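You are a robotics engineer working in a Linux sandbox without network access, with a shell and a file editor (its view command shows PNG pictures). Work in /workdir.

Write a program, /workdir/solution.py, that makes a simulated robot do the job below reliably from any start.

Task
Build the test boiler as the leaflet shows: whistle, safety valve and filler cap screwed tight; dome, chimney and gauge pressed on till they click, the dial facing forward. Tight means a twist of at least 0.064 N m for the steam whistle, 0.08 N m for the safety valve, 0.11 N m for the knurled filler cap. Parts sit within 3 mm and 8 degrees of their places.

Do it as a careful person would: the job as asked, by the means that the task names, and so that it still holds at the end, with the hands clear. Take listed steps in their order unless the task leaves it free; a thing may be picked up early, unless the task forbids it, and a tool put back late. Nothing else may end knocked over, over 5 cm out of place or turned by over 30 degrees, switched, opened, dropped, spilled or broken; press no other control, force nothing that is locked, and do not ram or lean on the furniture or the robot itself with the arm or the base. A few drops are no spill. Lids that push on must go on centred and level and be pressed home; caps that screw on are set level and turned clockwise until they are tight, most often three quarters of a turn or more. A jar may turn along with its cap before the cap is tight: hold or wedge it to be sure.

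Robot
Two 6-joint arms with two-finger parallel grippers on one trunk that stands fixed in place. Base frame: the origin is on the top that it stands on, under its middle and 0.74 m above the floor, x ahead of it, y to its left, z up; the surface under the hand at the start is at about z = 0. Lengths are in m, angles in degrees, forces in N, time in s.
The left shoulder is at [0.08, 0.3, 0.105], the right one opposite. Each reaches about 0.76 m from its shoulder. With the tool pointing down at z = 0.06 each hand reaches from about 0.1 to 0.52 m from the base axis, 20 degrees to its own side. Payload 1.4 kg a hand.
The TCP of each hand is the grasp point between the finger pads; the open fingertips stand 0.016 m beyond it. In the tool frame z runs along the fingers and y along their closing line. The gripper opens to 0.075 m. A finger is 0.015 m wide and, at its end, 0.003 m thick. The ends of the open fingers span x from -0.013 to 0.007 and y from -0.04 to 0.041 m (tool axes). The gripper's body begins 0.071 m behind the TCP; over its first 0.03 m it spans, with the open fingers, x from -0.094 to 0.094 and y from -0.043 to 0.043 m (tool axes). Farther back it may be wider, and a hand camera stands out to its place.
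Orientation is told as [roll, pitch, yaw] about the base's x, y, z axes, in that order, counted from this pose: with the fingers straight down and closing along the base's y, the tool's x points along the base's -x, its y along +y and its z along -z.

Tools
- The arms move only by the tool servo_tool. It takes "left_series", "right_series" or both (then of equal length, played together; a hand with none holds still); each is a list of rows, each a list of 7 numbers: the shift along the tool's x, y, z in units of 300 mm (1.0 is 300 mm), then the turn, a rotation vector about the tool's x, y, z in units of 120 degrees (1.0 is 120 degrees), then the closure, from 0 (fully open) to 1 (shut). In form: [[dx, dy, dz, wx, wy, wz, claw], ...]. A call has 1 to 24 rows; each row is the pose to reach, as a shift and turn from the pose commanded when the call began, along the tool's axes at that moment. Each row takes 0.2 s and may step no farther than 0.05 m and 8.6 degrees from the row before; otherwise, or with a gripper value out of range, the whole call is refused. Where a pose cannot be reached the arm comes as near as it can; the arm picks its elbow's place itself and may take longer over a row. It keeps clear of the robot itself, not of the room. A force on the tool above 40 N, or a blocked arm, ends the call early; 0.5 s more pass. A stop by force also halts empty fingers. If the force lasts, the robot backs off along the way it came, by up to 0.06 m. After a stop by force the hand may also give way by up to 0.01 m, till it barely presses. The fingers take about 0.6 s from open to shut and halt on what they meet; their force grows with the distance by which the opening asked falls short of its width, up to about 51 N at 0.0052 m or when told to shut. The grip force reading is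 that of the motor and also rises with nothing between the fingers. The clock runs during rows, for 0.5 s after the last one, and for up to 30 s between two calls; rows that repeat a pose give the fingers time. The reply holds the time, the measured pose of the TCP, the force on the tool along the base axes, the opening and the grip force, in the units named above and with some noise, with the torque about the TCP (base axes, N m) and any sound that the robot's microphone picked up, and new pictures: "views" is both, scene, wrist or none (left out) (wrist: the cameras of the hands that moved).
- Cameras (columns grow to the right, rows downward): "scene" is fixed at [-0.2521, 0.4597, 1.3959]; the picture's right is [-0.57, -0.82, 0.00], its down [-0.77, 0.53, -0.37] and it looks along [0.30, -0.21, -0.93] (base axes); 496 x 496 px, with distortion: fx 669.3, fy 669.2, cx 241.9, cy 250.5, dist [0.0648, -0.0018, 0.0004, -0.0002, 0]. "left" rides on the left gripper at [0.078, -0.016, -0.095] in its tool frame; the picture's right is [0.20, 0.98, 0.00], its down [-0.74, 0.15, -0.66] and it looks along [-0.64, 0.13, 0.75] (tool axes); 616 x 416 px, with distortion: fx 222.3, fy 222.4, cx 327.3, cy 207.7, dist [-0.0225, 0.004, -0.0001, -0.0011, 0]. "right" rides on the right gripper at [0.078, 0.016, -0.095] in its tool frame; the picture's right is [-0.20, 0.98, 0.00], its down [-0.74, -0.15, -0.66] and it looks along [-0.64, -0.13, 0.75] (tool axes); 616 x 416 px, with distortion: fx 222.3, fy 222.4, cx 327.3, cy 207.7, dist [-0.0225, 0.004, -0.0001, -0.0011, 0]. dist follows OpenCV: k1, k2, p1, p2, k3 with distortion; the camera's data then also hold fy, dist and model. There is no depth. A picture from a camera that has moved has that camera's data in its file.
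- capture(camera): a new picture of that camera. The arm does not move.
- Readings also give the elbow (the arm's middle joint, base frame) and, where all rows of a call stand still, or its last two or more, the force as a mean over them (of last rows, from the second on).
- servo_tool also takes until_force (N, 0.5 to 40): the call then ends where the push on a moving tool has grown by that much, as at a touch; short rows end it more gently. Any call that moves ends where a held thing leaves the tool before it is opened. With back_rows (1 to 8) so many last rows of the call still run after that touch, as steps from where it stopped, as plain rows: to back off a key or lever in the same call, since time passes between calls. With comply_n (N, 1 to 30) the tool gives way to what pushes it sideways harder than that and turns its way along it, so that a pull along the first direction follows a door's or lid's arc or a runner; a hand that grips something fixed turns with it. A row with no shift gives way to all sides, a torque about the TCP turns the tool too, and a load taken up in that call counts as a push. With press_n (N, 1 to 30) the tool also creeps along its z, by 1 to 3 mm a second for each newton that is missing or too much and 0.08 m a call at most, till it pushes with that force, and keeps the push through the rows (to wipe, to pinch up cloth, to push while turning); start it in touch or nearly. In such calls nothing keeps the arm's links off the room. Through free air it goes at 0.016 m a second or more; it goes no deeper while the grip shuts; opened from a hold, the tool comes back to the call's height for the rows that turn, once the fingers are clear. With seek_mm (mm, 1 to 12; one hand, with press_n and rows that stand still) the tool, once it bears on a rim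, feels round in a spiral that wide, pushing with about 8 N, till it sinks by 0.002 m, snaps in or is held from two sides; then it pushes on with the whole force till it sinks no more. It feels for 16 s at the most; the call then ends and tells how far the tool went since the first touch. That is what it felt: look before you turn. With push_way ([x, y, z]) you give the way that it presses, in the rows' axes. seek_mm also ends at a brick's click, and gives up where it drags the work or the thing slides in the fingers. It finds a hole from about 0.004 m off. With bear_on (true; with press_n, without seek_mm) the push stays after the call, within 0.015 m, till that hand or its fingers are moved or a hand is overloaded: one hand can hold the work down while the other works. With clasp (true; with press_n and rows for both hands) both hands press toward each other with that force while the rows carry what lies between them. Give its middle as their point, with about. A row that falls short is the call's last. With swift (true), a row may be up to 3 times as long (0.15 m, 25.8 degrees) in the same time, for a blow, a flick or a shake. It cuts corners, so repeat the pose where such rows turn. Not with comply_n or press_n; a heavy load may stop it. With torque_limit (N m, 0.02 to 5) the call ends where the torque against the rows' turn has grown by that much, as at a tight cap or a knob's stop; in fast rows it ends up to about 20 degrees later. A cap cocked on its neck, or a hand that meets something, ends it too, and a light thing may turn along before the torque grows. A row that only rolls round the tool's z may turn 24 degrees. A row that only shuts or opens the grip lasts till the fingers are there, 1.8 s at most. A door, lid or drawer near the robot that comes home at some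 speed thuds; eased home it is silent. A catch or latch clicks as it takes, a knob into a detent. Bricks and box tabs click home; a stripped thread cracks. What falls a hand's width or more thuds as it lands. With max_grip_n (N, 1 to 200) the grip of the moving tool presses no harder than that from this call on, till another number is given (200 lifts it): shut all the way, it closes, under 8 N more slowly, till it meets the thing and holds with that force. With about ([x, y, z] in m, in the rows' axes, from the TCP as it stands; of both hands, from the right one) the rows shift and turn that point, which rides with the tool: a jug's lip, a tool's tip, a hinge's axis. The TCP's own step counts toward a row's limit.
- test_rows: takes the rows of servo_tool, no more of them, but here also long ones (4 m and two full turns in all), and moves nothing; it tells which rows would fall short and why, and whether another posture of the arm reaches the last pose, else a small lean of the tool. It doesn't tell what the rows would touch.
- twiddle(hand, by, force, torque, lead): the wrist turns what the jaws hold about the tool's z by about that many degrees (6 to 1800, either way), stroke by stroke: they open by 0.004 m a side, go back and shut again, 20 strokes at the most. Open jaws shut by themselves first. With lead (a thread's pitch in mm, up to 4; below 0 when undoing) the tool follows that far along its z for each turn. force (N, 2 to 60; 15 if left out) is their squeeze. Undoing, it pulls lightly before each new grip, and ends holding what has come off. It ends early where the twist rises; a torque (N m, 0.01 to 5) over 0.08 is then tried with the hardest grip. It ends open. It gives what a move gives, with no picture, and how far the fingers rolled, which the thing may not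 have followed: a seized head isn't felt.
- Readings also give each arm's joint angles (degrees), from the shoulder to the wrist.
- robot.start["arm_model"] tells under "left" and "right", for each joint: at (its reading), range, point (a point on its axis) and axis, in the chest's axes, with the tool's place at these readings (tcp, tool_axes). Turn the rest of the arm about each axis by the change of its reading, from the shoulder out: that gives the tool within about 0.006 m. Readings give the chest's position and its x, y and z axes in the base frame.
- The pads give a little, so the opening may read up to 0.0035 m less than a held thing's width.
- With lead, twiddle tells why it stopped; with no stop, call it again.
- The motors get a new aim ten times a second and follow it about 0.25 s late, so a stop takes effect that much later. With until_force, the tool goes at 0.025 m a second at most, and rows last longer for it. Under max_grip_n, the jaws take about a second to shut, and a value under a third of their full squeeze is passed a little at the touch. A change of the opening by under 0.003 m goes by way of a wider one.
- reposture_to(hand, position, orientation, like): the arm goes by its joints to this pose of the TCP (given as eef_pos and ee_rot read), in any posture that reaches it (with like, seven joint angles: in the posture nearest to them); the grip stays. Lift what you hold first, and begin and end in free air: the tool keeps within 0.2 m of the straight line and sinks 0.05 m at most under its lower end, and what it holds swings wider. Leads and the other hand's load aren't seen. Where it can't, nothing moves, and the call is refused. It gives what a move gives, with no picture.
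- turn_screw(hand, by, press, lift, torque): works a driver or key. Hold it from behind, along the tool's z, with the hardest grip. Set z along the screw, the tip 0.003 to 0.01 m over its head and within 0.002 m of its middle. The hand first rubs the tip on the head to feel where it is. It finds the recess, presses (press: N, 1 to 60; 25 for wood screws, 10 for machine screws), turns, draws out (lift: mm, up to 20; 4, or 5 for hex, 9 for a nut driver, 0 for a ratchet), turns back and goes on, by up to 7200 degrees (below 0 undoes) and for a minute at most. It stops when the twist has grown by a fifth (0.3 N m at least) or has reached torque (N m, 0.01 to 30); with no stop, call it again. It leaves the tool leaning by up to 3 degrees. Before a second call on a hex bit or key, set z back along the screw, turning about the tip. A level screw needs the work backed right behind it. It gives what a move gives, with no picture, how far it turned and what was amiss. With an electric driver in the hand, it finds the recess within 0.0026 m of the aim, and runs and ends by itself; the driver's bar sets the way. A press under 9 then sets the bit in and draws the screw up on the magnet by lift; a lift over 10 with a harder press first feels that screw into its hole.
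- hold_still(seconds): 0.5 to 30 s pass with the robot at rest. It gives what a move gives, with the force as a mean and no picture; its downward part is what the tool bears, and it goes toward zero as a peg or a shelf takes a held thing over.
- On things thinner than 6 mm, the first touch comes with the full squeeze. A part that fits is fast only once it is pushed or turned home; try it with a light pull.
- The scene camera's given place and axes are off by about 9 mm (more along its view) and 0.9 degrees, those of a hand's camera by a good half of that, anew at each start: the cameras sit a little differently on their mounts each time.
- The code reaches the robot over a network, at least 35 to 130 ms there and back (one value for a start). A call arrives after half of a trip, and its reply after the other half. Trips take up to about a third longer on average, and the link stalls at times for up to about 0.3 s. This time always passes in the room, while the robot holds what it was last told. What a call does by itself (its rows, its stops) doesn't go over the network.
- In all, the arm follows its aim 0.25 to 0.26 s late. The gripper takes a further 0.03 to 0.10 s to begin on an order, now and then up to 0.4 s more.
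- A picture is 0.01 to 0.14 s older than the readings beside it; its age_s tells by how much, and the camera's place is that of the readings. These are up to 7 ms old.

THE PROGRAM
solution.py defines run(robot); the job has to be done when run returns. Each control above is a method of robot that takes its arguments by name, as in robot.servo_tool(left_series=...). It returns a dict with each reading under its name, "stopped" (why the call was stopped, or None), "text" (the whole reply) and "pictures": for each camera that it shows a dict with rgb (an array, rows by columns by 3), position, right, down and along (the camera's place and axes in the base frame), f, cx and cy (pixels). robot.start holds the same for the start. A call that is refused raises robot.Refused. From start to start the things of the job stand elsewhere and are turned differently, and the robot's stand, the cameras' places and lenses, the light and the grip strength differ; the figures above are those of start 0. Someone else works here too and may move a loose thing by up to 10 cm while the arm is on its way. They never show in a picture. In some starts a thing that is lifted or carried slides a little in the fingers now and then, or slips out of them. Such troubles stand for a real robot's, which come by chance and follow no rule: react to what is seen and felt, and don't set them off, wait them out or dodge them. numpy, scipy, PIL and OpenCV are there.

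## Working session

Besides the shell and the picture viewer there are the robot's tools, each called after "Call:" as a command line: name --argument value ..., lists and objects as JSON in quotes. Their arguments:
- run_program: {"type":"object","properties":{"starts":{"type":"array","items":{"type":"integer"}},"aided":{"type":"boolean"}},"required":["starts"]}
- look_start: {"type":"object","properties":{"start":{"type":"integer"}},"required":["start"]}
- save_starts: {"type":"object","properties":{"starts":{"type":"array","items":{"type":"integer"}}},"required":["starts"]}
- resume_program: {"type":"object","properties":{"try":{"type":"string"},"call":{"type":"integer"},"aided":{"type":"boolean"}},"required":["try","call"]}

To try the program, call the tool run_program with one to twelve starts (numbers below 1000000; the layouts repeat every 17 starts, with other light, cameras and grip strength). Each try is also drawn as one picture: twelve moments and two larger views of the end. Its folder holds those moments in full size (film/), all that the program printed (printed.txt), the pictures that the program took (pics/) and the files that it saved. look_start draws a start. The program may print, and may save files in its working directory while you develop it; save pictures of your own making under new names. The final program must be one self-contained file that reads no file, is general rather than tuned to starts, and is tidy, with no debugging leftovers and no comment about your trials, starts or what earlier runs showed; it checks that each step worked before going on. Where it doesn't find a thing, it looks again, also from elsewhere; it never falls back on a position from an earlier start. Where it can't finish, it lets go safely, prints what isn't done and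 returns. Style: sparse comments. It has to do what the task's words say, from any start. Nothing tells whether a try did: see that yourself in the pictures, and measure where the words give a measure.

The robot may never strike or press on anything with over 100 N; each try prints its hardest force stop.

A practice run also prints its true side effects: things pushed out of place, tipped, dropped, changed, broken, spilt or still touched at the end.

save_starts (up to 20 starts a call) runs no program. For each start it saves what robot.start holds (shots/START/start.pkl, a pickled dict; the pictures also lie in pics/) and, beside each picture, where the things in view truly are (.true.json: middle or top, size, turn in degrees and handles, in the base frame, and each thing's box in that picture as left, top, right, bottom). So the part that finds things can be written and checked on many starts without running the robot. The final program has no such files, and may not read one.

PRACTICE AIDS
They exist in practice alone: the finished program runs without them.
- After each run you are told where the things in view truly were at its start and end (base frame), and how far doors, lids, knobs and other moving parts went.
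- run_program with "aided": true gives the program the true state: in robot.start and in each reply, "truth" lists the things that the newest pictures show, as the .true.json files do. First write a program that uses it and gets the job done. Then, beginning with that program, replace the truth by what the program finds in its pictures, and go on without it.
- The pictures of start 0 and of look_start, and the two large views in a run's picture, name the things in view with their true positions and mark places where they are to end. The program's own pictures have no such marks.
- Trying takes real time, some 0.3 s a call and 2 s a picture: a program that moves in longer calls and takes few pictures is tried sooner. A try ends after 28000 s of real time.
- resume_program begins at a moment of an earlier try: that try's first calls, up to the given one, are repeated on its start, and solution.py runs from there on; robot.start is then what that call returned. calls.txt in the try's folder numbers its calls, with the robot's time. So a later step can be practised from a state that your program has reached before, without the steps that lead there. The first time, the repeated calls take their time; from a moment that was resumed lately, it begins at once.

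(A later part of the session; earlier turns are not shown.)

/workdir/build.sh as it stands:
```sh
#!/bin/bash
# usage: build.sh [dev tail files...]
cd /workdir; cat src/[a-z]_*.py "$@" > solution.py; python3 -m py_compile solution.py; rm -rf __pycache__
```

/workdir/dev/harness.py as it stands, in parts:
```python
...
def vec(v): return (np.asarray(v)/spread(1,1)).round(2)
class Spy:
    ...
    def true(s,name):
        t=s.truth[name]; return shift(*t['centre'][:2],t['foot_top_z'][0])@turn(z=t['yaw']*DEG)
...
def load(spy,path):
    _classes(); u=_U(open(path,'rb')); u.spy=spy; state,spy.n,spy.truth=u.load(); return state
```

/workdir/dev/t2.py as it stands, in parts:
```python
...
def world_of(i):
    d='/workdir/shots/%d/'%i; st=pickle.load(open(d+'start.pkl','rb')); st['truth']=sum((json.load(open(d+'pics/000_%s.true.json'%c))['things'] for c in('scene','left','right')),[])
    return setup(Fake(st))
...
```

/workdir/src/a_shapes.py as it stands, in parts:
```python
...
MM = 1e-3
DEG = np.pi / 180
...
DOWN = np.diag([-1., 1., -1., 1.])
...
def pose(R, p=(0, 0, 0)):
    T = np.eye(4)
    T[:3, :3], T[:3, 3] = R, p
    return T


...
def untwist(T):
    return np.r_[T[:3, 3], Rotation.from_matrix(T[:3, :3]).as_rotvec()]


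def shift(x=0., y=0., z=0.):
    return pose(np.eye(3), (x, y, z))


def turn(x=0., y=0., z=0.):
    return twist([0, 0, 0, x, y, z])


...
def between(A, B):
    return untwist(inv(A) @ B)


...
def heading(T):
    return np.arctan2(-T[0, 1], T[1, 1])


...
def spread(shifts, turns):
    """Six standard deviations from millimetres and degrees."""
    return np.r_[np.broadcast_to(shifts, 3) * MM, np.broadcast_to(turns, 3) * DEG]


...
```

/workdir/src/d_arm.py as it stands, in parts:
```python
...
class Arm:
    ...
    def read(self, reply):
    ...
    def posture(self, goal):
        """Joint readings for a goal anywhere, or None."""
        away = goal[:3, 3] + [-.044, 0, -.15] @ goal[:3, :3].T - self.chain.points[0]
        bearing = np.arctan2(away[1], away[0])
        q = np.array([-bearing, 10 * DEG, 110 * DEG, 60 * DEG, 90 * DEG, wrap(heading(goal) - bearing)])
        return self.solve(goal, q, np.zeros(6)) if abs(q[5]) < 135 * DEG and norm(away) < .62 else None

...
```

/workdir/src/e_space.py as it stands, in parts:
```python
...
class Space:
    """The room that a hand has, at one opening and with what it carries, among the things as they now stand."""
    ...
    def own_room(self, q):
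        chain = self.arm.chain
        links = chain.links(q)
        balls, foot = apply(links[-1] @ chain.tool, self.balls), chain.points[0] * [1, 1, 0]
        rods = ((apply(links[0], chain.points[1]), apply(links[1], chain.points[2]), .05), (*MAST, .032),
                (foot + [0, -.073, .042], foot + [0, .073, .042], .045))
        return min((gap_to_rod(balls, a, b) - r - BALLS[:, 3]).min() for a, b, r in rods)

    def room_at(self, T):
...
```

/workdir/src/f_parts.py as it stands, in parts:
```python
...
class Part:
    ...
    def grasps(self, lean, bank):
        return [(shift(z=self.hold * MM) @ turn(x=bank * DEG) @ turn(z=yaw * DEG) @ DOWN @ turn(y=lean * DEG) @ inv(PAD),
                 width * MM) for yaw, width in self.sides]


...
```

```bash
cd /workdir && cat src/e_space.py src/f_parts.py
```

```text
# ---------------------------------------------------------------- free space

PALM = skin([box('', (-94, 40), (-43, 43), (-71, -130)), box('', (40, 96), (-43, 43), (-78, -130))], 16)
# The left hand as balls (x, y, z, radius), for keeping clear of the robot itself.
BALLS = np.array([[85, -20, -142, 17], [-34, -5, -177, 33], [-53, 25, -59, 39], [-69, -40, -66, 25], [4, 41, -1, 3],
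                  [3, -38, 3, 5], [-4, 52, -62, 14], [-8, -40, -57, 24]]) * MM
MAST = np.array([[.021, 0, 0], [-.072, 0, .3]])
SELF_MARGIN, WAY_MARGIN = 8 * MM, 16 * MM


def gap_to_rod(points, a, b):
    t = np.clip((points - a) @ (b - a) / ((b - a) @ (b - a)), 0, 1)
    return norm(points - a - t[:, None] * (b - a))


class Space:
    """The room that a hand has, at one opening and with what it carries, among the things as they now stand."""

    def __init__(self, arm, gap, load=None, without=(), extra=()):
        self.arm = arm
        self.cloud = np.vstack([skin(finger_solids(gap / MM), 7), PALM])
        if load:
            self.cloud = np.vstack([self.cloud, apply(load.local, load.hull.points[::4])])
        things = [(t.hull, t.pose) for t in arm.world.things.values() if t is not load and t not in without]
        self.blocks = [(hull, inv(T)) for hull, T in things + list(extra)]
        self.balls = BALLS[:, :3] * [1, 1 if arm.name == 'left' else -1, 1]
        self.checked = {}

    def own_room(self, q):
        chain = self.arm.chain
        links = chain.links(q)
        balls, foot = apply(links[-1] @ chain.tool, self.balls), chain.points[0] * [1, 1, 0]
        rods = ((apply(links[0], chain.points[1]), apply(links[1], chain.points[2]), .05), (*MAST, .032),
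                (foot + [0, -.073, .042], foot + [0, .073, .042], .045))
        return min((gap_to_rod(balls, a, b) - r - BALLS[:, 3]).min() for a, b, r in rods)

    def room_at(self, T):
        cloud = apply(T, self.cloud)
        room = min(cloud[:, 2].min(), .03)
        for hull, back in self.blocks:
            points = apply(back, cloud)
            near = ((points > hull.bounds[0] - room) & (points < hull.bounds[1] + room)).all(1)
            if near.any():
                room = min(room, hull.distance(points[near]).min())
        return room

    def room(self, q):
        if q is None or self.own_room(q) < SELF_MARGIN:
            return -1.
        return self.room_at(self.arm.bent(q, np.zeros(6))[0])

    def leg(self, a, b):
        step = between(self.arm.chain.forward(a)[0], self.arm.chain.forward(b)[0])
        count = int(max(norm(step[:3]) / .025, norm(step[3:]) / (6 * DEG), abs(b - a).max() / (6 * DEG))) + 1
        return [a + (b - a) * k / count for k in range(1, count + 1)]

    def passable(self, path, ends):
        """Near its ends a way may be as tight as they are; farther off it must keep the full margin."""
        for q in path:
            T = self.arm.bent(q, np.zeros(6))[0]
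            far = [norm(T[:3, 3] - at) for at, _, _ in ends]
            if self.own_room(q) < min(SELF_MARGIN, *(own + .1 * d - MM for d, (_, _, own) in zip(far, ends))):
                return False
            if self.room_at(T) < min(WAY_MARGIN, *(room + .15 * d - MM for d, (_, room, _) in zip(far, ends))):
                return False
        return True

    def end(self, q):
        T = self.arm.bent(q, np.zeros(6))[0]
        return T[:3, 3], self.room_at(T), self.own_room(q)

    def route(self, goal):
        """A clear joint path from where the arm is, straight or by way of raised postures; or None."""
        arm, start = self.arm, self.arm.q
        ends, known = [self.end(start), self.end(goal)], {}

        def clear(a, b):
            key = a.tobytes() + b.tobytes()
            if key not in known:
                known[key] = self.passable([a + (b - a) * t for t in fractions(2 * len(self.leg(a, b)))], ends)
            return known[key]

        def raised(t):
            middle = start + (goal - start) * t
            return [np.r_[middle[0], q[1:5], middle[5]] for q in arm.cruising]

        ways = [[]] + [[v] for t in (0, .25, .5, .75, 1) for v in raised(t)]
        ways += [[v, w] for v in raised(0) for w in raised(1)]
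        ways.sort(key=lambda way: norm(np.diff([start, *way, goal], axis=0) * [1, 1, 1, .6, .6, .3]).sum())
        for way in ways:
            legs = list(zip([start, *way], [*way, goal]))
            if all(clear(a, b) for a, b in legs):
                path = [q for a, b in legs for q in self.leg(a, b) + [b]][:-1]
                if arm.allows(path):
                    return path
        return None


def fractions(count):
    """Even steps from 0 to 1, in an order that meets an obstacle early."""
    return sorted(np.arange(1, count + 1) / count, key=lambda t: (t * count * .618034) % 1)


# ---------------------------------------------------------------- the parts and how to hold them

PAD = shift(z=9 * MM)
ALL_ROUND = range(0, 360, 15)
ANY = np.inf


def above(T, height):
    return shift(z=height) @ T


def level(T):
    return shift(*T[:3, 3]) @ turn(z=heading(T))


class Part:
    """Where a part belongs, how deep it engages, and the ways to hold it: (yaw, width) pairs, leans and banks."""

    def __init__(self, name, base, seat, depth, hold, sides, spins, leans=(0, 10, -10, 20, -20, 30), banks=(0,),
                 force=200, torque=None, clicks=False):
        self.name, self.base, self.seat, self.depth = name, base, shift(*np.array(seat) * MM), depth * MM
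        self.spins, self.force, self.torque, self.clicks = spins, force, torque, clicks
        self.round = len(spins) > 2
        self.tilts = sorted(((lean, bank) for lean in leans for bank in banks), key=norm)
        self.hold, self.sides = hold, sides

    def grasps(self, lean, bank):
        return [(shift(z=self.hold * MM) @ turn(x=bank * DEG) @ turn(z=yaw * DEG) @ DOWN @ turn(y=lean * DEG) @ inv(PAD),
                 width * MM) for yaw, width in self.sides]


def fitting(name, hold, width, **more):
    return Part(name, 'barrel', (STUDS[name][0], 0, BUSH_Z), STUD_Z - BUSH_Z, hold, [(yaw, width) for yaw in ALL_ROUND],
                ALL_ROUND, **more)


PARTS = [
    Part('burner', 'firebox', (WORKS_X, 0, PLATE_Z), 4.6, 14.5, [(90, 54), (270, 54), (0, 30), (180, 30)], (0, 180), force=25),
    Part('barrel', 'firebox', (WORKS_X, 0, CRADLE_Z), 6.8, 33, [(0, 56), (180, 56)], (0,), (0, 10, -10, 20, -20),
         (0, 10, -10, 18, -18)),
    fitting('whistle', 20, 12, leans=(0,), torque=.064),
    fitting('valve', 18, 14.4, leans=(0,), torque=.08),
    fitting('cap', 15, 21.4, leans=(0,), torque=.11),
    fitting('dome', 13, 29.6, clicks=True),
    fitting('chimney', 22, 21.6, clicks=True),
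    Part('gauge', 'firebox', (*POST_AT, COLLAR_Z), 8, 26, [(90, 31), (270, 31), (0, 12), (180, 12)], (0,), clicks=True)]


class Plan:
    def __init__(self, arm, grasp, width, spin):
        self.arm, self.grasp, self.width, self.spin = arm, grasp, width, spin


def ease(space, goals, enough):
    """From 0 to 1, how freely the hand stands at all of the goals; below 0 if it cannot."""
    worst = 1.
    for goal in goals:
        q = space.arm.posture(goal)
        if q is None:
            return -1.
        limits = space.arm.chain.limits
        worst = min(worst, (space.own_room(q) - SELF_MARGIN) / .02, (space.room_at(goal) - 1.5 * MM) / enough,
                    min(q[5] - limits[5, 0], limits[5, 1] - q[5]) / (25 * DEG))
        if worst < 0:
            break
    return worst


def opening_for(width):
    return min(width + 18 * MM, FULL_GAP)


def choose(arms, part, thing, seat):
    """The easiest way to take the thing and set it on the seat with one grasp, or None."""
    best, best_value, spaces = None, 0., {}

    def space(arm, gap, *without):
        key = arm.name, gap
        if key not in spaces:
            spaces[key] = Space(arm, gap, without=[thing])
        return spaces[key]

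    for lean, bank in part.tilts:
        worth = 1 / (1 + np.hypot(lean, bank) / 25)
        for arm in arms:
            setting = {}
            for grasp, width in part.grasps(lean, bank):
                if worth <= best_value:
                    return best
                at = level(thing.pose) @ grasp
                taking = ease(space(arm, opening_for(width)), [at, above(at, 15 * MM)], 8 * MM)
                if taking * worth <= best_value:
                    continue
                for spin in part.spins:
                    goal = seat @ turn(z=spin * DEG) @ grasp
                    key = round(heading(goal) / DEG) % 360 if part.round else (spin, id(grasp))
                    if key not in setting or not part.round:
                        turns = (-25, 25) if part.torque else (0,)
                        goals = [above(goal, part.depth + 4 * MM)] + [goal @ turn(z=t * DEG) for t in turns]
                        setting[key] = ease(space(arm, width + 9 * MM), goals, 2 * MM if part.name == 'burner' else 6 * MM)
                    straight = 1 - .1 * abs(wrap(heading(goal) - bearing(arm, goal))) - .03 * abs(wrap(heading(at) - bearing(arm, at)))
                    value = min(taking, setting[key]) * worth * straight
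                    if value > best_value:
                        best, best_value = Plan(arm, grasp, width, spin * DEG), value
    return best


def bearing(arm, T):
    return np.arctan2(*(T[:3, 3] - arm.chain.points[0])[1::-1])
```

```bash
cd /workdir && cat dev/harness.py dev/xlib.py dev/x3.py dev/dry.py dev/t1.py dev/t2.py dev/t4.py dev/ed.py
```

```text
# ---- dev harness
import pickle, time, sys
np.set_printoptions(suppress=True,linewidth=200,precision=2)
NAMES={'ceramic burner':'burner','copper boiler barrel':'barrel','steam whistle':'whistle','safety valve':'valve','knurled filler cap':'cap','brass steam dome':'dome','black chimney':'chimney','pressure gauge':'gauge','boiler firebox':'firebox'}
def vec(v): return (np.asarray(v)/spread(1,1)).round(2)
class Spy:
    def __init__(s,robot):
        s.robot=robot; s.start=robot.start; s.Refused=robot.Refused; s.n=0; s.log=[]; s.truth={}; s.note(robot.start); s.tag=''
    def note(s,r):
        for t in r.get('truth') or []:
            s.truth[NAMES.get(t['name'],t['name'])]=t
    def __getattr__(s,k):
        if k.startswith('__'): raise AttributeError(k)
        f=getattr(s.robot,k)
        def call(**kw):
            r=f(**kw); s.n+=1; s.note(r); s.log.append((k,kw,r,s.tag)); return r
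        return call
    def true(s,name):
        t=s.truth[name]; return shift(*t['centre'][:2],t['foot_top_z'][0])@turn(z=t['yaw']*DEG)
    def dump(s): pickle.dump((s.start,s.log),open('log.pkl','wb'))
def overlay(arm,name=None,s=3,crop=None,gamma=.7):
    pic=arm.picture; view=inv(arm.camera.pose); items=[(t.shape,view@t.pose) for t in arm.world.things.values()]+[(arm.fingers(),inv(arm.camera.local))]
    im=cv2.resize((255*(pic.rgb[...,::-1]/255.)**gamma).astype(np.uint8),None,fx=s,fy=s,interpolation=cv2.INTER_CUBIC)
    for k,(m,T) in enumerate(items):
        o=Outline(pic,m,T,items[:k]+items[k+1:])
        for p in ((o.pixels[::2]+.5)*s-.5).round().astype(int): im[p[1]:p[1]+1+(s>3),p[0]:p[0]+1+(s>3)]=(0,255,0)
    if crop: im=im[crop[2]*s:crop[3]*s,crop[0]*s:crop[1]*s]
    if name: cv2.imwrite(name+'.png',im)
    return im
def fs(fits): return ' '.join('[%.2f n%d s%.1f%s]'%(f.score,f.count,getattr(f,'surprise',-1),'' if f.good else ' BAD') for f in fits)
class _P(pickle.Pickler):
    def persistent_id(s,o): return 'spy' if isinstance(o,Spy) else None
class _U(pickle.Unpickler):
    def persistent_load(s,k): return s.spy
def _classes():
    import types
    m=sys.modules.setdefault('solmod',types.ModuleType('solmod'))
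    for k,v in list(globals().items()):
        if isinstance(v,type) and v.__module__ in (globals().get('__name__'),'builtins','solmod') and k in ('Shape','Picture','Outline','Fit','Thing','World','Chain','Arm','Job','Trouble','Part','Planner','Scout'):
            v.__module__='solmod'; setattr(m,k,v)
def save(spy,state,name):
    _classes(); _P(open(name+'.ck','wb')).dump((state,spy.n,spy.truth)); print('checkpoint',name,'call',spy.n)
def load(spy,path):
    _classes(); u=_U(open(path,'rb')); u.spy=spy; state,spy.n,spy.truth=u.load(); return state
INF=np.inf
def down(x,y,z,yaw=0,pitch=0): return shift(x,y,z)@turn(z=yaw*DEG)@turn(y=-pitch*DEG)@DOWN
def upright(T): return shift(*T[:3,3])@turn(z=heading(T))
def setup(robot):
    rb=Spy(robot); w=World(); arms={h:Arm(rb,w,h) for h in('left','right')}
    for a in arms.values(): a.calibrate()
    for n in SOLIDS:
        if n in rb.truth: w.things[n]=Thing(w,n,rb.true(n),spread((3,3,.2),(.05,.05,2)),ground='table' if n=='firebox' else 'tray')
    return rb,w,arms
def rep(tag,a,*things):
    print(tag,'n%d t%.0f'%(a.robot.n,a.reply['time_s']),'gap%.1f'%(a.gap/MM),'F',a.force,*['%s %s'%(t.name,vec(untwist(t.pose))[[0,1,2,5]]) for t in things])
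def tr(rb,n): t=rb.truth[n]; return n,t['centre'],t['yaw'],t['tilt'],t['foot_top_z']
def grasp_of(h,psi): return shift(z=h*MM)@turn(z=psi*DEG)@DOWN
def up(T,mm): return shift(z=mm*MM)@T
def seize(a,t,G,flat=True):
    t.attach(a); a.load=t
    t.loosen(spread((.4,3,.4),(2,.7,3)),G)
    a.world.assume(a,t,EYE,spread((INF,.3,INF),(.4,INF,.4 if flat else INF)),G)
def inhand(a,t,G): return vec(untwist(t.local@G))
def sd(w,fr,t): A=w.relation(fr,t)[1]; return vec(np.sqrt(np.diag(A@w.cov@A.T)))
def run(robot):
    rb,w,arms=setup(robot); a=arms['left']; T=w.things; fb,br,bu=T['firebox'],T['barrel'],T['burner']
    try:
        a.move(down(.25,.27,.15),down(.22,.22,.14)); print(fs(a.look(fb)))
        a.move(down(.24,.36,.14,0),down(.24,.47,.15,0)); print(fs(a.look(br)))
        a.move(down(.17,.45,.12,0)); print(fs(a.look(br,bu)))
        G=grasp_of(22.5,90)
        a.move(up(bu.pose@G,40)); print(fs(a.look(br,bu))); rep('v',a,br,bu)
        a.move(up(bu.pose@G,8)); a.settle(bu.pose@G); print('miss',vec(between(a.pose,bu.pose@G)))
        print(fs(a.look(bu))); rep('v',a,bu)
        a.grip(0,25); rep('gripped',a); print(a.reply['text']); seize(a,bu,G); print(inhand(a,bu,G))
        a.move(up(a.pose,60)); print(fs(a.look(br,bu)),inhand(a,bu,G),sd(w,a,bu)); rep('up',a,bu); print(tr(rb,'burner'))
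        seat=shift(WORKS_X*MM,0,PLATE_Z*MM); goal=lambda h: up(fb.pose@seat@inv(bu.local),h)
        a.move(up(a.pose,25),goal(70)); print(fs(a.look(fb,bu)),inhand(a,bu,G))
        a.move(goal(12)); print(fs(a.look(fb,bu)),inhand(a,bu,G),sd(w,fb,bu))
        a.settle(goal(8)); print('miss',vec(between(a.pose,goal(8)))); print(fs(a.look(fb,bu)),vec(between(fb.pose@seat,bu.pose))); overlay(a,'o1')
        save(rb,(w,arms),'burner_hover')
        a.move(goal(-1.5),pace=.1,free=False); print('down',vec(between(fb.pose@seat,bu.pose)),a.force)
        print(fs(a.look(fb,bu)),vec(between(fb.pose@seat,bu.pose)),inhand(a,bu,G)); print(tr(rb,'burner'))
        bu.attach(fb); bu.loosen(spread(.7,1)); bu.ground='wood'; a.grip(.064); a.move(up(a.pose,50))
        print(fs(a.look(fb,bu)),vec(between(seat,bu.local))); print(tr(rb,'burner'),tr(rb,'firebox')); overlay(a,'o2')
        save(rb,(w,arms),'burner_done')
    finally: rb.dump()
# ideal robot stub: checks an experiment for reach and python errors (no real pictures)
import sys,pickle,copy,os,json,numpy as np
exec(open('/workdir/solution.py').read())
class Rb:
    Refused=Exception
    def __init__(s):
        d='/workdir/shots/%s/'%sys.argv[1]; s.start=pickle.load(open(d+'start.pkl','rb')); s.start['truth']=json.load(open(d+'pics/000_scene.true.json'))['things']; s.r=copy.deepcopy(s.start); s.k={h:Chain(s.start,h) for h in('left','right')}
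        s.aim={h:np.array(s.r[h+'_joint angles'])[s.k[h].real]*DEG for h in s.k}; s.q=copy.deepcopy(s.aim)
    def servo_tool(s,**kw):
        for h,k in s.k.items():
            if h+'_series' in kw:
                T=k.forward(s.aim[h])[0]
                for row in kw[h+'_series']:
                    q=k.inverse(T@twist(np.array(row[:6])*spread(300,120)),s.aim[h]); assert q is not None; s.aim[h]=q; s.q[h]=np.clip(s.q[h],q-DRAG*1.1,q+DRAG*1.1)
                T=k.forward(s.q[h])[0]; r=s.r; r[h+'_eef_pos']=T[:3,3].round(4); r[h+'_ee_rot']=Rotation.from_matrix((T@DOWN)[:3,:3]).as_euler('xyz',degrees=True).round(1)
                q=np.zeros(7); q[k.real]=(s.q[h]/DEG).round(1); r[h+'_joint angles']=q; r[h+'_finger_gap']=.075*(1-row[6])
        return dict(s.r)
    def capture(s,camera):
        p=dict(s.start['pictures'][camera]); p['rgb']=p['rgb']*0; return dict(s.r,pictures={camera:p})
    def twiddle(s,**kw): return dict(s.r)
    def hold_still(s,**kw): return dict(s.r)
os.chdir('/tmp'); run(Rb()); print('dry ok')
import sys; exec(''.join(open(f).read() for f in sorted(__import__('glob').glob('/workdir/src/[a-z]_*.py')))+open('/workdir/dev/harness.py').read())
sys.path.insert(0,'/workdir/dev'); from mont import *
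class Fake:
    Refused=Exception
    def __init__(s,st): s.start=st
if __name__=='__main__':
  _,fp=pickle.load(open('/workdir/dev/fing_fit.pkl','rb'))
  for i in range(0,12):
    rb=Fake(pickle.load(open(f'/workdir/shots/{i}/start.pkl','rb'))); w=World()
    for h in('left','right'):
        t=time.time(); a=Arm(rb,w,h); f=a.calibrate(); print(i,h,fs([f]),vec(between(a.camera.local,inv(fp[i,h]['T']))),vec(np.sqrt(np.diag(w.cov)[a.camera.slot])),round(time.time()-t,2))
exec(open('/workdir/dev/sfit.py').read())
import json
def world_of(i):
    d='/workdir/shots/%d/'%i; st=pickle.load(open(d+'start.pkl','rb')); st['truth']=sum((json.load(open(d+'pics/000_%s.true.json'%c))['things'] for c in('scene','left','right')),[])
    return setup(Fake(st))
PAD=shift(z=9*MM)
def grasp(h,psi,pitch,dx=0): return shift(dx*MM,0,h*MM)@turn(z=psi*DEG)@DOWN@turn(y=pitch*DEG)@inv(PAD)
if __name__=='__main__':
  for i,h in((0,'left'),(5,'right')):
    rb,w,arms=world_of(i); a=arms[h]; T=w.things; fb=T['firebox']; print(len(a.cruising),len(Space(a,.05).cloud))
    for name,hh,opts,seat in(('burner',13.5,[(0,44,0),(90,68,0),(180,44,0),(270,68,0)],shift(WORKS_X*MM,0,.012)),('barrel',30,[(p,75,dx) for p in(0,180) for dx in(-20,0,20)],shift(WORKS_X*MM,0,.036))):
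        for psi,gap,dx in opts:
            sp=Space(a,gap*MM,without=[T[name]]); row=[]
            for pitch in(-30,-20,-10,0,10,20,30):
                G=grasp(hh,psi,pitch,dx); f=lambda X: (lambda q: '   -   ' if q is None else '%3.0f/%3.0f'%(sp.room_at(X)/MM,sp.own_room(q)/MM))(a.posture(X))
                row.append(f(T[name].pose@G)+'>'+f(fb.pose@seat@G))
            if any(c.isdigit() for c in ''.join(row)): print(name,'%3d %3d'%(psi,dx),' | '.join(row))
exec(open('/workdir/dev/t2.py').read().split("if __name__")[0])
for i in map(int,sys.argv[1:]):
    rb,w,arms=world_of(i); T=w.things; row=[]; t0=time.time()
    if len(T)<9: print(i,'missing',set(SOLIDS)-set(T))
    for part in PARTS:
        if part.name not in T or part.base not in T: continue
        t=T[part.name]; seat=T[part.base].pose@part.seat; p=choose(arms.values(),part,t,seat)
        if p is None: row.append(part.name+' NONE'); sp=0
        else:
            at=t.pose@p.grasp; g=seat@turn(z=p.spin)@p.grasp; sp=p.spin
            row.append('%s %s %.0f>%.0f t%.0f'%(part.name[:3],p.arm.name[0],heading(at)/DEG,heading(g)/DEG,np.arccos(-g[2,2].clip(-1,1))/DEG))
        t.local=seat@turn(z=sp)
    print(i,' | '.join(row),'%.0fs'%(time.time()-t0))
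def sub(f,a,b):
    f='/workdir/'+f; s=open(f).read(); assert s.count(a)==1,(f,a,s.count(a)); open(f,'w').write(s.replace(a,b))
def cut(f,a,b,new):
    f='/workdir/'+f; s=open(f).read(); assert s.count(a)==1,(f,a,s.count(a)); i=s.index(a); j=s.index(b,i+1) if b else len(s); open(f,'w').write(s[:i]+new+s[j:])
```

View /workdir/start0/pics/000_scene.png

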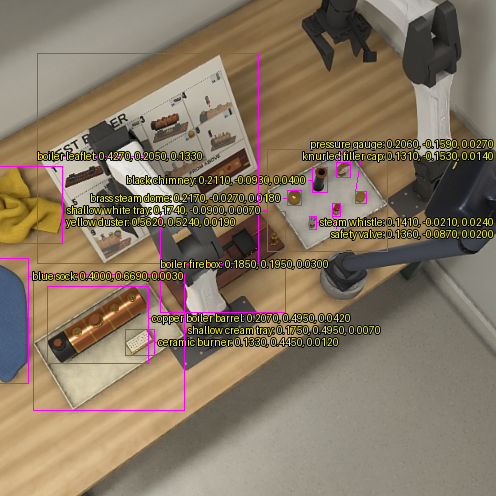

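```bash
cd /workdir && cat dev/sfit.py dev/mont.py dev/an.py && python3 -c "
import json
t=json.load(open('shots/0/pics/000_scene.true.json'))
for x in t['things']: print(x)
print({k:v for k,v in t.items() if k!='things'})
"; ls runs; ls runs/011*/ ; cat runs/011*/printed.txt | head -40
```

```text
exec(open('/workdir/dev/an.py').read())
class P(dict):
    __getattr__=dict.__getitem__
def sfit(build,p0,views,free=None,widths=(2,1.5,1,.8,.7,.7),sd=2.):
    """views: dict(pic,T,ground,others,[prior sd6],[arg]); pose per view free"""
    p=dict(p0); free=list(p0 if free is None else free); nf=len(free)
    for width in widths:
        terms=[]; cache={}
        for v in views:
            a=v.get('arg',())
            if a not in cache:
                m=Shape(build(P(p),*a)); cache[a]=m,[(Shape(build(P({**p,k:p[k]+1e-3}),*a),m.counts).points-m.points)/1e-3 for k in free]
            m,dX=cache[a]; v['shape']=m; v.setdefault('T0',v['T'])
            o=Outline(v['pic'],m,v['T'],v.get('others',()),v['ground']); at,w=o.peaks(int(2*width+2))
            Js=np.stack([((v['pic'].project(apply(v['T'],o.points+d[o.index]*1e-2))-o.pixels)*o.across).sum(1)/1e-2 for d in dX],1)
            terms.append((at,w,np.c_[Js,np.einsum('nij,ni->nj',o.flow(),o.across)]))
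        N=nf+6*len(views); x=np.zeros(N)
        pw=np.concatenate([[1/sd**2]*nf]+[1/v.get('prior',spread(10,3))**2 for v in views]); x0=np.concatenate([[p[k]-p0[k] for k in free]]+[between(v['T0'],v['T']) for v in views])
        for it in range(5):
            H=np.diag(pw); b=-pw*x0
            for j,(at,w,J) in enumerate(terms):
                ix=np.r_[:nf,nf+6*j:nf+6*j+6]; r,hit=pull(at,w,J@x[ix],width); k=hit/(hit+.15)*.3/min(width,2)**2
                H[np.ix_(ix,ix)]+=J.T@(J*k[:,None]); b[ix]+=J.T@(k*r); views[j]['score']=hit.mean()
            x=np.linalg.solve(H,b)
        for j,k in enumerate(free): p[k]+=x[j]
        for j,v in enumerate(views): v['T']=v['T']@twist(x[nf+6*j:nf+6*j+6])
    err=np.sqrt(np.diag(np.linalg.inv(H))[:nf])
    print(', '.join('%s=%.2f'%(k,p[k])+('(%.1f)'%e if e>.25 else '') for k,e in zip(free,err))); print('scores',np.array([v['score'] for v in views]))
    return p
def draw(v,s=4,pad=10,gamma=.7,dots=True):
    pic=v['pic']; o=Outline(pic,v['shape'],v['T'],v.get('others',()),v['ground'])
    im=cv2.resize((255*(pic.rgb[...,::-1]/255.)**gamma).astype(np.uint8),None,fx=s,fy=s,interpolation=cv2.INTER_CUBIC)
    if dots:
        for p in ((o.pixels[::2]+.5)*s-.5).round().astype(int): im[p[1]:p[1]+2,p[0]:p[0]+2]=(0,255,0)
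    lo=np.maximum(o.pixels.min(0)-pad,0).astype(int)*s; hi=(o.pixels.max(0)+pad).astype(int)*s
    return im[lo[1]:hi[1],lo[0]:hi[0]]
def replay(run,fn,state=None):
    """feeds a log's readings and pictures to a fresh filter; fn(arm,k,tag,world,truth) at each picture"""
    st,log=pickle.load(open(f'/workdir/runs/{run}/log.pkl','rb')); rb,w,arms=state or setup(Fake(st))
    for k,(name,kw,r,tag) in enumerate(log):
        rb.note(r)
        if name=='capture':
            a=arms[kw['camera']]; a.picture=Picture(r['pictures'][a.name]); a.picture.hidden[305:]=True; fn(a,k+1,tag,w,rb)
        elif 'left_ee_rot' in r:
            for a in arms.values():
                q=a.q; a.read(r); a.slack=np.clip(a.slack+(a.q-q)/BACKLASH,-1,1)
    return w,arms
exec(open('/workdir/dev/xlib.py').read())
import cv2,numpy as np
def mont(ims,cols,out,scale=1,labels=None):
    ims=[cv2.resize(i,None,fx=scale,fy=scale,interpolation=cv2.INTER_CUBIC if scale>1 else cv2.INTER_AREA) if scale!=1 else i.copy() for i in ims]
    H=max(i.shape[0] for i in ims); W=max(i.shape[1] for i in ims); rows=-(-len(ims)//cols)
    M=np.zeros((H*rows,W*cols,3),np.uint8)
    for k,i in enumerate(ims):
        y,x=k//cols*H,k%cols*W; M[y:y+i.shape[0],x:x+i.shape[1]]=i
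        cv2.putText(M,str(labels[k] if labels else k),(x+3,y+14),0,.5,(255,255,0),1)
    cv2.imwrite(out,M)
def zoom(rgb,x0,x1,y0,y1,s=3,gamma=1.,grid=20):
    im=(255*(rgb[y0:y1,x0:x1,::-1]/255.)**gamma).astype(np.uint8)
    im=cv2.resize(im,None,fx=s,fy=s,interpolation=cv2.INTER_CUBIC)
    if grid:
      for x in range(-(-x0//grid)*grid,x1,grid):
        cv2.putText(im,str(x),(int((x-x0+.5)*s)-10,im.shape[0]-3),0,.35,(0,255,255))
        for y in range(-(-y0//grid)*grid,y1,grid): cv2.circle(im,(int((x-x0+.5)*s),int((y-y0+.5)*s)),1,(0,255,0),-1)
      for y in range(-(-y0//grid)*grid,y1,grid): cv2.putText(im,str(y),(0,int((y-y0+.5)*s)+4),0,.35,(0,255,255))
    return im
exec(open('/workdir/dev/t1.py').read().split("if __name__")[0])
def joints(run,h,first=0,last=999,aim0=None):
    st,log=pickle.load(open(f'/workdir/runs/{run}/log.pkl','rb')); w=World(); a=Arm(Fake(st),w,h); T=a.chain.forward(a.q)[0]; aim=a.q; out=[]
    for k,(name,kw,r,tag) in enumerate(log):
        if name=='capture': continue
        q0=a.q; a.read(r); prev=aim
        if h+'_series' in kw:
            T=T@twist(np.array(kw[h+'_series'][-1][:6])*spread(300,120)); aim=a.chain.inverse(T,a.q,-.1)
        if first<=k+1<=last: print(k+1,name[:5],'%.1f'%r['time_s'],len(kw.get(h+'_series',[])),'dq',(a.q-q0)/DEG,'lag',(aim-a.q)/DEG)
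        out.append((a.q,aim))
    return out
{'name': 'ceramic burner', 'centre': [0.133, 0.445, 0.012], 'size': [0.054, 0.03, 0.016], 'yaw': -90.0, 'tilt': 0, 'foot_top_z': [0.004, 0.02], 'box': [125, 329, 154, 355]}
{'name': 'copper boiler barrel', 'centre': [0.207, 0.495, 0.042], 'size': [0.21, 0.057, 0.076], 'yaw': -90.0, 'tilt': 0, 'foot_top_z': [0.004, 0.08], 'box': [47, 286, 148, 363]}
{'name': 'steam whistle', 'centre': [0.141, -0.021, 0.024], 'size': [0.014, 0.016, 0.039], 'yaw': -95.0, 'tilt': 0, 'foot_top_z': [0.004, 0.043], 'box': [309, 216, 316, 229]}
{'name': 'safety valve', 'centre': [0.136, -0.087, 0.02], 'size': [0.016, 0.018, 0.032], 'yaw': -95.0, 'tilt': 0, 'foot_top_z': [0.004, 0.036], 'box': [332, 203, 340, 216]}
{'name': 'knurled filler cap', 'centre': [0.131, -0.153, 0.014], 'size': [0.022, 0.022, 0.019], 'yaw': -95.0, 'tilt': 0, 'foot_top_z': [0.004, 0.023], 'box': [355, 191, 366, 203]}
{'name': 'brass steam dome', 'centre': [0.217, -0.027, 0.018], 'size': [0.03, 0.03, 0.028], 'yaw': -95.0, 'tilt': 0, 'foot_top_z': [0.004, 0.032], 'box': [287, 190, 301, 205]}
{'name': 'black chimney', 'centre': [0.211, -0.093, 0.04], 'size': [0.028, 0.028, 0.072], 'yaw': -95.0, 'tilt': 0, 'foot_top_z': [0.004, 0.076], 'box': [312, 167, 327, 192]}
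{'name': 'pressure gauge', 'centre': [0.206, -0.159, 0.027], 'size': [0.032, 0.018, 0.045], 'yaw': -95.0, 'tilt': 0, 'foot_top_z': [0.004, 0.049], 'box': [336, 162, 350, 177]}
{'name': 'boiler leaflet', 'centre': [0.427, 0.205, 0.133], 'size': [0.42, 0.193, 0.265], 'yaw': -90.0, 'tilt': 0, 'foot_top_z': [0.0, 0.265], 'box': [37, 53, 258, 263]}
{'name': 'boiler firebox', 'centre': [0.185, 0.195, 0.03], 'size': [0.27, 0.104, 0.06], 'yaw': -90.0, 'tilt': 0, 'foot_top_z': [0.0, 0.06], 'box': [160, 211, 285, 312]}
{'name': 'shallow cream tray', 'centre': [0.175, 0.495, 0.007], 'size': [0.27, 0.17, 0.013], 'yaw': -90.0, 'tilt': 0, 'foot_top_z': [0.0, 0.013], 'box': [33, 274, 184, 410]}
{'name': 'shallow white tray', 'centre': [0.174, -0.09, 0.007], 'size': [0.22, 0.17, 0.013], 'yaw': -95.0, 'tilt': 0, 'foot_top_z': [0.0, 0.013], 'box': [267, 149, 387, 251]}
{'name': 'yellow duster', 'centre': [0.562, 0.524, 0.019], 'corners': [[0.485, 0.549, 0.007], [0.496, 0.428, 0.013], [0.647, 0.46, 0.019], [0.603, 0.625, 0.015]], 'top_z': 0.056, 'own_corners': [[0.654, 0.587, 0.015], [0.647, 0.48, 0.003], [0.454, 0.465, 0.005], [0.603, 0.625, 0.015]], 'lies_open': 0.3, 'box': [-14, 166, 62, 243]}
{'name': 'blue sock', 'centre': [0.4, 0.669, 0.003], 'corners': [[0.223, 0.717, 0.006], [0.233, 0.66, 0.005], [0.594, 0.684, 0.003], [0.557, 0.75, 0.006]], 'top_z': 0.01, 'own_corners': [[0.219, 0.713, 0.006], [0.394, 0.585, 0.002], [0.594, 0.684, 0.003], [0.557, 0.75, 0.006]], 'lies_open': 1.0, 'neck': [0.372, 0.681, 0.002], 'box': [-15, 258, 28, 383]}
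{'time_s': 0.0}
002_start5
004_start0
005_start0
006_start0
007_start0
008_start0
009_start0
010_start0
011_start0
012_start0
013_start0
013_start5
calls.txt
film
film.png
log.pkl
pics
printed.txt
solution.py
[0.62 n1973 s1.0]
[0.38 n1889 s1.8 BAD]
[0.46 n1505 s1.4] [0.50 n650 s0.6]
[0.44 n1036 s1.5] [0.59 n672 s1.4]
v n8 t12 gap75.1 F [2.7 1.2 0.4] barrel [207.27 495.89   4.05 -89.78] burner [132.16 445.09   3.95 -90.2 ]
miss [-0.4  -1.83  8.32  1.07 -0.04  0.19]
[0.50 n715 s2.5]
v n14 t31 gap74.4 F [ -5.6 -11.   23. ] burner [132.32 444.97   3.88 -89.93]
gripped n15 t34 gap48.3 F [-4.3 -2.7 26.9]
time_s: 33.7
left_eef_pos: [0.1307, 0.4589, 0.0326]
left_ee_rot: [2.6, -1.7, -1.8]
left_wrist_force: [-4.3, -2.7, 26.9]
left_mean force: [-6.37, -5.1, 25.92]
left_moment: [-0.74, -1.42, -0.16]
left_finger_gap: 0.0483
left_grip_force: 22.8
left_joint angles: [-53.9, -16.7, 0.0, 139.9, 53.7, 90.1, -55.7]
left_elbow: [0.0283, 0.2537, 0.3566]
right_eef_pos: [0.4007, -0.2925, 0.1225]
right_ee_rot: [1.1, 0.1, -0.5]
right_wrist_force: [0.3, -0.4, -0.2]
right_mean force: [0.04, 0.22, 0.08]
right_moment: [0.01, 0.03, 0.02]
right_finger_gap: 0.0751
right_grip_force: 0.1
right_joint angles: [0.6, 25.5, 0.0, 73.8, 80.7, 88.9, 1.1]
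right_elbow: [0.1958, -0.3011, 0.345]
left joints allow a turn about the tool's z of: [60.0, -180.0]
chest position: [0.0002, -0.0, 0.1051]
chest axes: [[1.0, 0.0, 0.0002], [0.0, 1.0, 0.0004], [-0.0002, -0.0004, 1.0]]
[ 1.15 -0.12  8.94  0.02  0.63 -0.01]
[0.46 n985 s5.1] [0.54 n640 s1.8] [ 0.47 -0.03  8.89  0.18  0.53 -0.29] [0.24 0.67 0.65 0.5  0.35 0.28]
up n17 t36 gap47.8 F [ 0.4 -1.  -3.4] burner [130.21 444.99  40.84 -91.5 ]
('burner', [0.135, 0.45, 0.047], -91.0, 1, [0.039, 0.055])
[0.34 n1775 s4.5 BAD] [0.50 n640 s0.9] [ 0.47 -0.02  8.78  0.26  0.47 -0.34]
[0.34 n1756 s4.5 BAD] [0.50 n640 s0.5] [ 0.49 -0.02  8.72  0.32  0.43 -0.35] [2.52 2.8  1.2  0.48 0.43 0.59]
Traceback (most recent call last):
```

```bash
cd /workdir && cat > dev/t5.py <<'E'
exec(open('/workdir/dev/t2.py').read().split("if __name__")[0])
for i in (5,0):
  rb,w,arms=world_of(i); T=w.things; part=PARTS[-1]; seat=T['firebox'].pose@part.seat
  print(vec(untwist(seat)), vec(untwist(T['gauge'].pose)), arms['right'].chain.points[0], arms['right'].chain.limits.T/DEG)
  for p in PARTS[:-1]: T[p.name].local=T[p.base].pose@p.seat
  for h in('left','right'):
    a=arms[h]
    for k,(yaw,wd) in enumerate(part.sides):
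        sp=Space(a,(wd+8)*MM,without=[T['gauge']]); row=[]
        for lean in(-50,-40,-30,-20,-10,0,10,20,30,40,50):
            G=part.grasps(lean,0)[k][0]; f=lambda X: (lambda q: '   -   ' if q is None else '%3.0f/%3.0f'%(sp.room_at(X)/MM,sp.own_room(q)/MM))(a.posture(X))
            row.append(f(T['gauge'].pose@G)+'>'+f(seat@G))
        print(i,h[0],'%3d'%yaw,'|'.join(row))
E
python3 dev/t5.py
```

```text
[ 154.8 -324.    52.     0.     0.   -90. ] [ 188. -580.    4.   -0.   -0. -112.] [ 0.06 -0.3   0.06] [[-148.  -88.    2.  -88.    2. -118.]
 [ 173.  118.  175.   88.  178.  118.]]
5 l  90    -   >   -   |   -   >   -   |   -   >   -   |   -   >   -   |   -   >   -   |   -   >   -   |   -   >   -   |   -   >   -   |   -   >   -   |   -   >   -   |   -   >   -   
5 l 270    -   >   -   |   -   >   -   |   -   >   -   |   -   >   -   |   -   >   -   |   -   >   -   |   -   >   -   |   -   >   -   |   -   >   -   |   -   >   -   |   -   >   -   
5 l   0    -   >-23/160|   -   >   -   |   -   >   -   |   -   >   -   |   -   >   -   |   -   >   -   |   -   >   -   |   -   >   -   |   -   >   -   |   -   >   -   |   -   >   -   
5 l 180    -   >   -   |   -   >   -   |   -   >   -   |   -   >   -   |   -   >   -   |   -   >   -   |   -   >   -   |   -   >   -   |   -   >   -   |   -   >   -   |   -   >   -   
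5 r  90  12/ 66>   -   | 21/ 76> -0/-11| 21/ 91> -1/-29| 22/110> -1/-29| 22/124> -2/-22| 23/119> -3/-14| 22/109> -5/ -6| 21/ 94> -5/  1| 21/ 74> -6/  7|   -   >   -   |   -   >   -   
5 r 270    -   >   -   |   -   >   -   |   -   >   -   |   -   >   -   |   -   >   -   |   -   >   -   |   -   >   -   |   -   >   -   |   -   >   -   |   -   >   -   |   -   >   -   
5 r   0  12/116>   -   | 21/123>   -   | 21/131>   -   | 22/139>   -   | 22/147>   -   | 23/156> 12/-13| 22/146> 11/-10| 21/129> 11/ -8|   -   > 10/ -6|   -   > 10/ -5|   -   >   -   
5 r 180    -   >   -   |   -   >   -   |   -   >   -   |   -   >   -   |   -   > -1/-16|   -   > -3/-19|   -   > -4/-22|   -   >-10/-25| 21/ 94>-14/-27| 21/ 92>-22/-28|  9/ 93>-27/-28
[154.8  76.   52.    0.    0.  -90. ] [ 206. -159.    4.   -0.   -0.  -95.] [ 0.06 -0.3   0.06] [[-148.  -88.    2.  -88.    2. -118.]
 [ 173.  118.  175.   88.  178.  118.]]
0 l  90  12/118>  0/  7| 21/123> -0/  9| 21/130> -1/ 17| 22/142> -1/ 32| 22/158> -2/ 53|   -   > -3/ 78|   -   > -5/103|   -   > -5/104|   -   > -6/105|   -   > -8/106|   -   >   -   
0 l 270    -   >   -   |   -   >   -   |   -   >   -   |   -   >   -   | 22/141> -1/ 73| 23/127> -1/ 60| 22/115>  0/ 47| 21/104>  0/ 37| 21/ 96>  0/ 27| 21/ 90>  1/ 20|  9/ 86>  1/ 15
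0 l   0  12/142>-23/  6| 21/149>-18/ 18| 21/156> -5/ 36| 22/163> -0/ 51| 22/110> 11/ 60|   -   > 12/ 64|   -   > 11/ 63|   -   > 11/ 57|   -   >   -   |   -   >   -   |   -   >   -   
0 l 180    -   >   -   |   -   >   -   |   -   >   -   |   -   >   -   |   -   >   -   |   -   >   -   |   -   >   -   |   -   >   -   |   -   >   -   |   -   >   -   |   -   >   -   
0 r  90  12/ 40>   -   | 21/ 51>   -   | 21/ 60> -1/ 53| 22/ 68> -1/ 64| 22/ 77> -2/ 80| 23/ 86> -3/100| 22/ 95> -5/121| 21/ 96> -5/123| 21/ 92>   -   | 21/ 84>   -   |  9/ 75>   -   
0 r 270    -   >   -   |   -   >   -   |   -   >   -   |   -   >   -   |   -   >   -   |   -   >   -   |   -   >   -   |   -   >   -   |   -   >   -   |   -   >   -   |   -   >   -   
0 r   0    -   >   -   |   -   >   -   |   -   >   -   |   -   >   -   |   -   >   -   |   -   >   -   |   -   >   -   |   -   >   -   |   -   >   -   |   -   >   -   |  9/ 30>   -   
0 r 180  12/ 39> 11/ 75| 21/ 31> 10/ 79| 21/ 31> 10/ 84| 22/ 39>  6/ 89| 22/ 46> -1/ 95| 23/ 51> -3/ 83| 22/ 55>   -   | 21/ 56>   -   | 21/ 55>   -   | 21/ 52>   -   |   -   >   -   
```

```bash
cd /workdir && cat dev/x4.py; cat dev/g5.py; head -c 1500 runs/013_start5/printed.txt; python3 - <<'E'
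import pickle
st,log=pickle.load(open('runs/013_start5/log.pkl','rb'))
seen=0
for k,kw,r,t in log:
    if k=='test_rows' and 'short' in r['text']:
        print(r['text'][:900]); seen+=1
        if seen>2: break
E
```

```text
def run(robot):
    out=[]; r=robot.start; rng=np.random.default_rng(int(r['left_eef_pos'][0]*1e4))
    for h,sg in(('left',1),('right',-1)):
        T0=pose(Rotation.from_euler('xyz',r[h+'_ee_rot'],degrees=True).as_matrix(),r[h+'_eef_pos'])@DOWN; K=Chain(r,h)
        for k in range(520):
            az=rng.uniform(-65,75)*sg; z=rng.uniform(.012,.17); roll=rng.uniform(-112,112); pitch=rng.choice([0,rng.uniform(-35,35)])
            if k<400:
                Ts=[shift(.06,.3*sg)@turn(z=az*DEG)@shift(rad,0,z)@turn(y=-pitch*DEG)@turn(z=roll*DEG)@DOWN for rad in np.linspace(.21,.05,21)]
            else:
                y=rng.uniform(-.12,.12); az=-sg*70; pitch=abs(pitch); z*=1.2
                Ts=[shift(x,y,z)@turn(z=az*DEG)@turn(y=-pitch*DEG)@turn(z=roll*DEG)@DOWN for x in np.linspace(.2,.0,21)]
            Ts=[shift(.06,.3*sg)@turn(z=az*DEG/2)@shift(.25,0,.12)@turn(z=roll*DEG/2)@DOWN]+Ts
            if K.inverse(Ts[1],np.array([-az,10,100,70,90,-roll])*DEG) is None: continue
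            res=robot.test_rows(**{h+'_series':[[*map(float,between(T0,T)/spread(300,120)),0.] for T in Ts]})
            out.append((h,az,z,roll,pitch,Ts,res['text'],k<400))
    pickle.dump(out,open('reach.pkl','wb')); print(len(out))
exec(open('/workdir/dev/g4.py').read().split('def dist')[0])
N=[d for d in D if 'take' not in d['why']]; T,sg,sh,el,ba,hit=prep(N); near=np.array([d['near'] for d in N]); Z=np.zeros((len(N),3))
def dist(x,full=False):
    x=x*MM; S=x[10:].reshape(-1,4); P=hand(S,T,sg)
    d=np.stack([seg(P,sh,el)-.05, seg(P,ba+[0,-x[0],x[1]],ba+[0,x[0],x[1]])-x[2], seg(P,Z+[x[3],x[4],0],Z+[x[5],x[6],.3])-x[7], norm(P-[x[3],x[4],x[8]])-x[9]],2)-S[None,:,3:4]
    return d/MM if full else d.reshape(len(T),-1).min(1)/MM
x0=np.r_[71,41,46,0,0,0,0,30,20,60,[85,-20,-144,18],[-28,-6,-100,32],[-58,44,-66,20],[-58,-44,-66,20],[1,40,0,6],[3,-40,3,4],[-7,50,-61,17],[-8,-45,-58,20]].astype(float)
best=None; rng=np.random.default_rng(0)
for k in range(8):
    f=lambda x: np.r_[np.where(hit,d:=dist(x),np.minimum(d,0)),(x-x0)*.1]
    r=least_squares(f,(x0 if best is None else best.x)+rng.normal(0,6*(k>0),len(x0)),loss='soft_l1',f_scale=3,max_nfev=40)
    if best is None or r.cost<best.cost: best=r
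x=best.x.round(); d=dist(x); print(x[:10],x[10:].reshape(-1,4).tolist(),[np.percentile(d[hit&m],[0,1,5,50,95,99,100]) for m in(near,~near)])
F=dist(best.x,True)[hit]; k=F.reshape(len(F),-1).argmin(1); print(np.bincount(k,minlength=F[0].size).reshape(-1,4).T)
820Traceback (most recent call last):
  File "<stdin>", line 2, in <module>
FileNotFoundError: [Errno 2] No such file or directory: 'runs/013_start5/log.pkl'
```

```bash
cd /workdir && cat > dev/x5.py <<'E'
def run(robot):
    rb=Spy(robot); r=robot.start; h='right'
    T0=pose(Rotation.from_euler('xyz',r[h+'_ee_rot'],degrees=True).as_matrix(),r[h+'_eef_pos'])@DOWN
    part=PARTS[-1]
    for k,(yaw,wd) in enumerate(part.sides):
      for claw in (1-wd/75+.0,1-(wd+8)/75):
        row=[]
        for lean in(-60,-45,-30,-15,0,15,30,45,60):
            G=part.grasps(lean,0)[k][0]
            seat=shift(.1548,-.324,.052)@turn(z=-90*DEG)
            xs=np.arange(40,-9,-4)
            Ts=[shift(.3,-.33,.12)@turn(z=heading(seat@G)/2)@DOWN]+[shift(x*MM)@seat@G for x in xs]
            t=robot.test_rows(**{h+'_series':[[*map(float,between(T0,T)/spread(300,120)),float(claw)] for T in Ts]})['text']
            import re
            if 'fall short:' in t:
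                m=re.search(r'row (\d+) \(([^)]*)',t); i=int(m.group(1))
                row.append('%4s %-5s'%(xs[i-2] if i>1 else 'x',('body' if 'body' in m.group(2) else 'joint' if 'joint' in m.group(2) else 'reach')))
                if lean==0 and k==2: print(t[:500])
            else: row.append('  ok      ')
        print('%3d %.2f'%(yaw,claw),'|'.join(row))
E
./build.sh dev/harness.py dev/x5.py
```

```text
(no output)
```

Call:
run_program --starts '[5]' --aided true

```text
start 5: the program crashed; ended at 0 s after 1 calls; force stops 0; side effects: none; picture: runs/014_start5/film.png
truly, at the start (base frame, m): ceramic burner middle [0.135, 0.043, 0.012], turned -92.0 degrees; copper boiler barrel middle [0.211, 0.09, 0.042], turned -92.0 degrees; steam whistle middle [0.167, -0.429, 0.024], turned -112.0 degrees; safety valve middle [0.142, -0.49, 0.02], turned -112.0 degrees; knurled filler cap middle [0.118, -0.551, 0.014], turned -112.0 degrees; brass steam dome middle [0.238, -0.457, 0.018], turned -112.0 degrees; black chimney middle [0.213, -0.518, 0.04], turned -112.0 degrees; pressure gauge middle [0.188, -0.58, 0.027], turned -112.0 degrees; blue sock middle [0.4, 0.269, 0.003], its own corners (two of the hem, then the upper outer ends) [[0.219, 0.313, 0.006], [0.394, 0.185, 0.002], [0.594, 0.284, 0.003], [0.557, 0.35, 0.006]], the middle of its top edge [0.372, 0.281, 0.002], 100% lying open; blue sock middle [0.4, 0.386, 0.003], its own corners (two of the hem, then the upper outer ends) [[0.219, 0.43, 0.006], [0.394, 0.302, 0.002], [0.594, 0.401, 0.003], [0.557, 0.467, 0.006]], the middle of its top edge [0.372, 0.398, 0.002], 100% lying open; shallow white tray middle [0.178, -0.504, 0.007], turned -112.0 degrees; yellow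 duster middle [0.562, 0.124, 0.019], its own corners [[0.654, 0.187, 0.015], [0.647, 0.08, 0.003], [0.454, 0.065, 0.005], [0.603, 0.225, 0.015]], 30% lying open; shallow cream tray middle [0.179, 0.092, 0.007], turned -92.0 degrees; boiler firebox middle [0.185, -0.205, 0.03], turned -90.0 degrees
truly, at the end (base frame, m): ceramic burner middle [0.135, 0.043, 0.012], turned -92.0 degrees; copper boiler barrel middle [0.211, 0.09, 0.042], turned -92.0 degrees; steam whistle middle [0.167, -0.429, 0.024], turned -112.0 degrees; safety valve middle [0.142, -0.49, 0.02], turned -112.0 degrees; knurled filler cap middle [0.118, -0.551, 0.014], turned -112.0 degrees; brass steam dome middle [0.238, -0.457, 0.018], turned -112.0 degrees; black chimney middle [0.213, -0.518, 0.04], turned -112.0 degrees; pressure gauge middle [0.188, -0.58, 0.027], turned -112.0 degrees; blue sock middle [0.4, 0.269, 0.003], its own corners (two of the hem, then the upper outer ends) [[0.219, 0.313, 0.006], [0.394, 0.185, 0.002], [0.594, 0.284, 0.003], [0.557, 0.35, 0.006]], the middle of its top edge [0.372, 0.281, 0.002], 100% lying open; blue sock middle [0.4, 0.386, 0.003], its own corners (two of the hem, then the upper outer ends) [[0.219, 0.43, 0.006], [0.394, 0.302, 0.002], [0.594, 0.401, 0.003], [0.557, 0.467, 0.006]], the middle of its top edge [0.372, 0.398, 0.002], 100% lying open; shallow white tray middle [0.178, -0.504, 0.007], turned -112.0 degrees; yellow duster middle [0.562, 0.124, 0.019], its own corners [[0.654, 0.187, 0.015], [0.647, 0.08, 0.003], [0.454, 0.065, 0.005], [0.603, 0.225, 0.015]], 30% lying open; shallow cream tray middle [0.179, 0.092, 0.007], turned -92.0 degrees; boiler firebox middle [0.185, -0.205, 0.03], turned -90.0 degrees
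Traceback (most recent call last):
  File "solution.py", line 1049, in run
    m=re.search(r'row (\d+) \(([^)]*)',t); i=int(m.group(1))
                                                 ^^^^^^^
AttributeError: 'NoneType' object has no attribute 'group'
```

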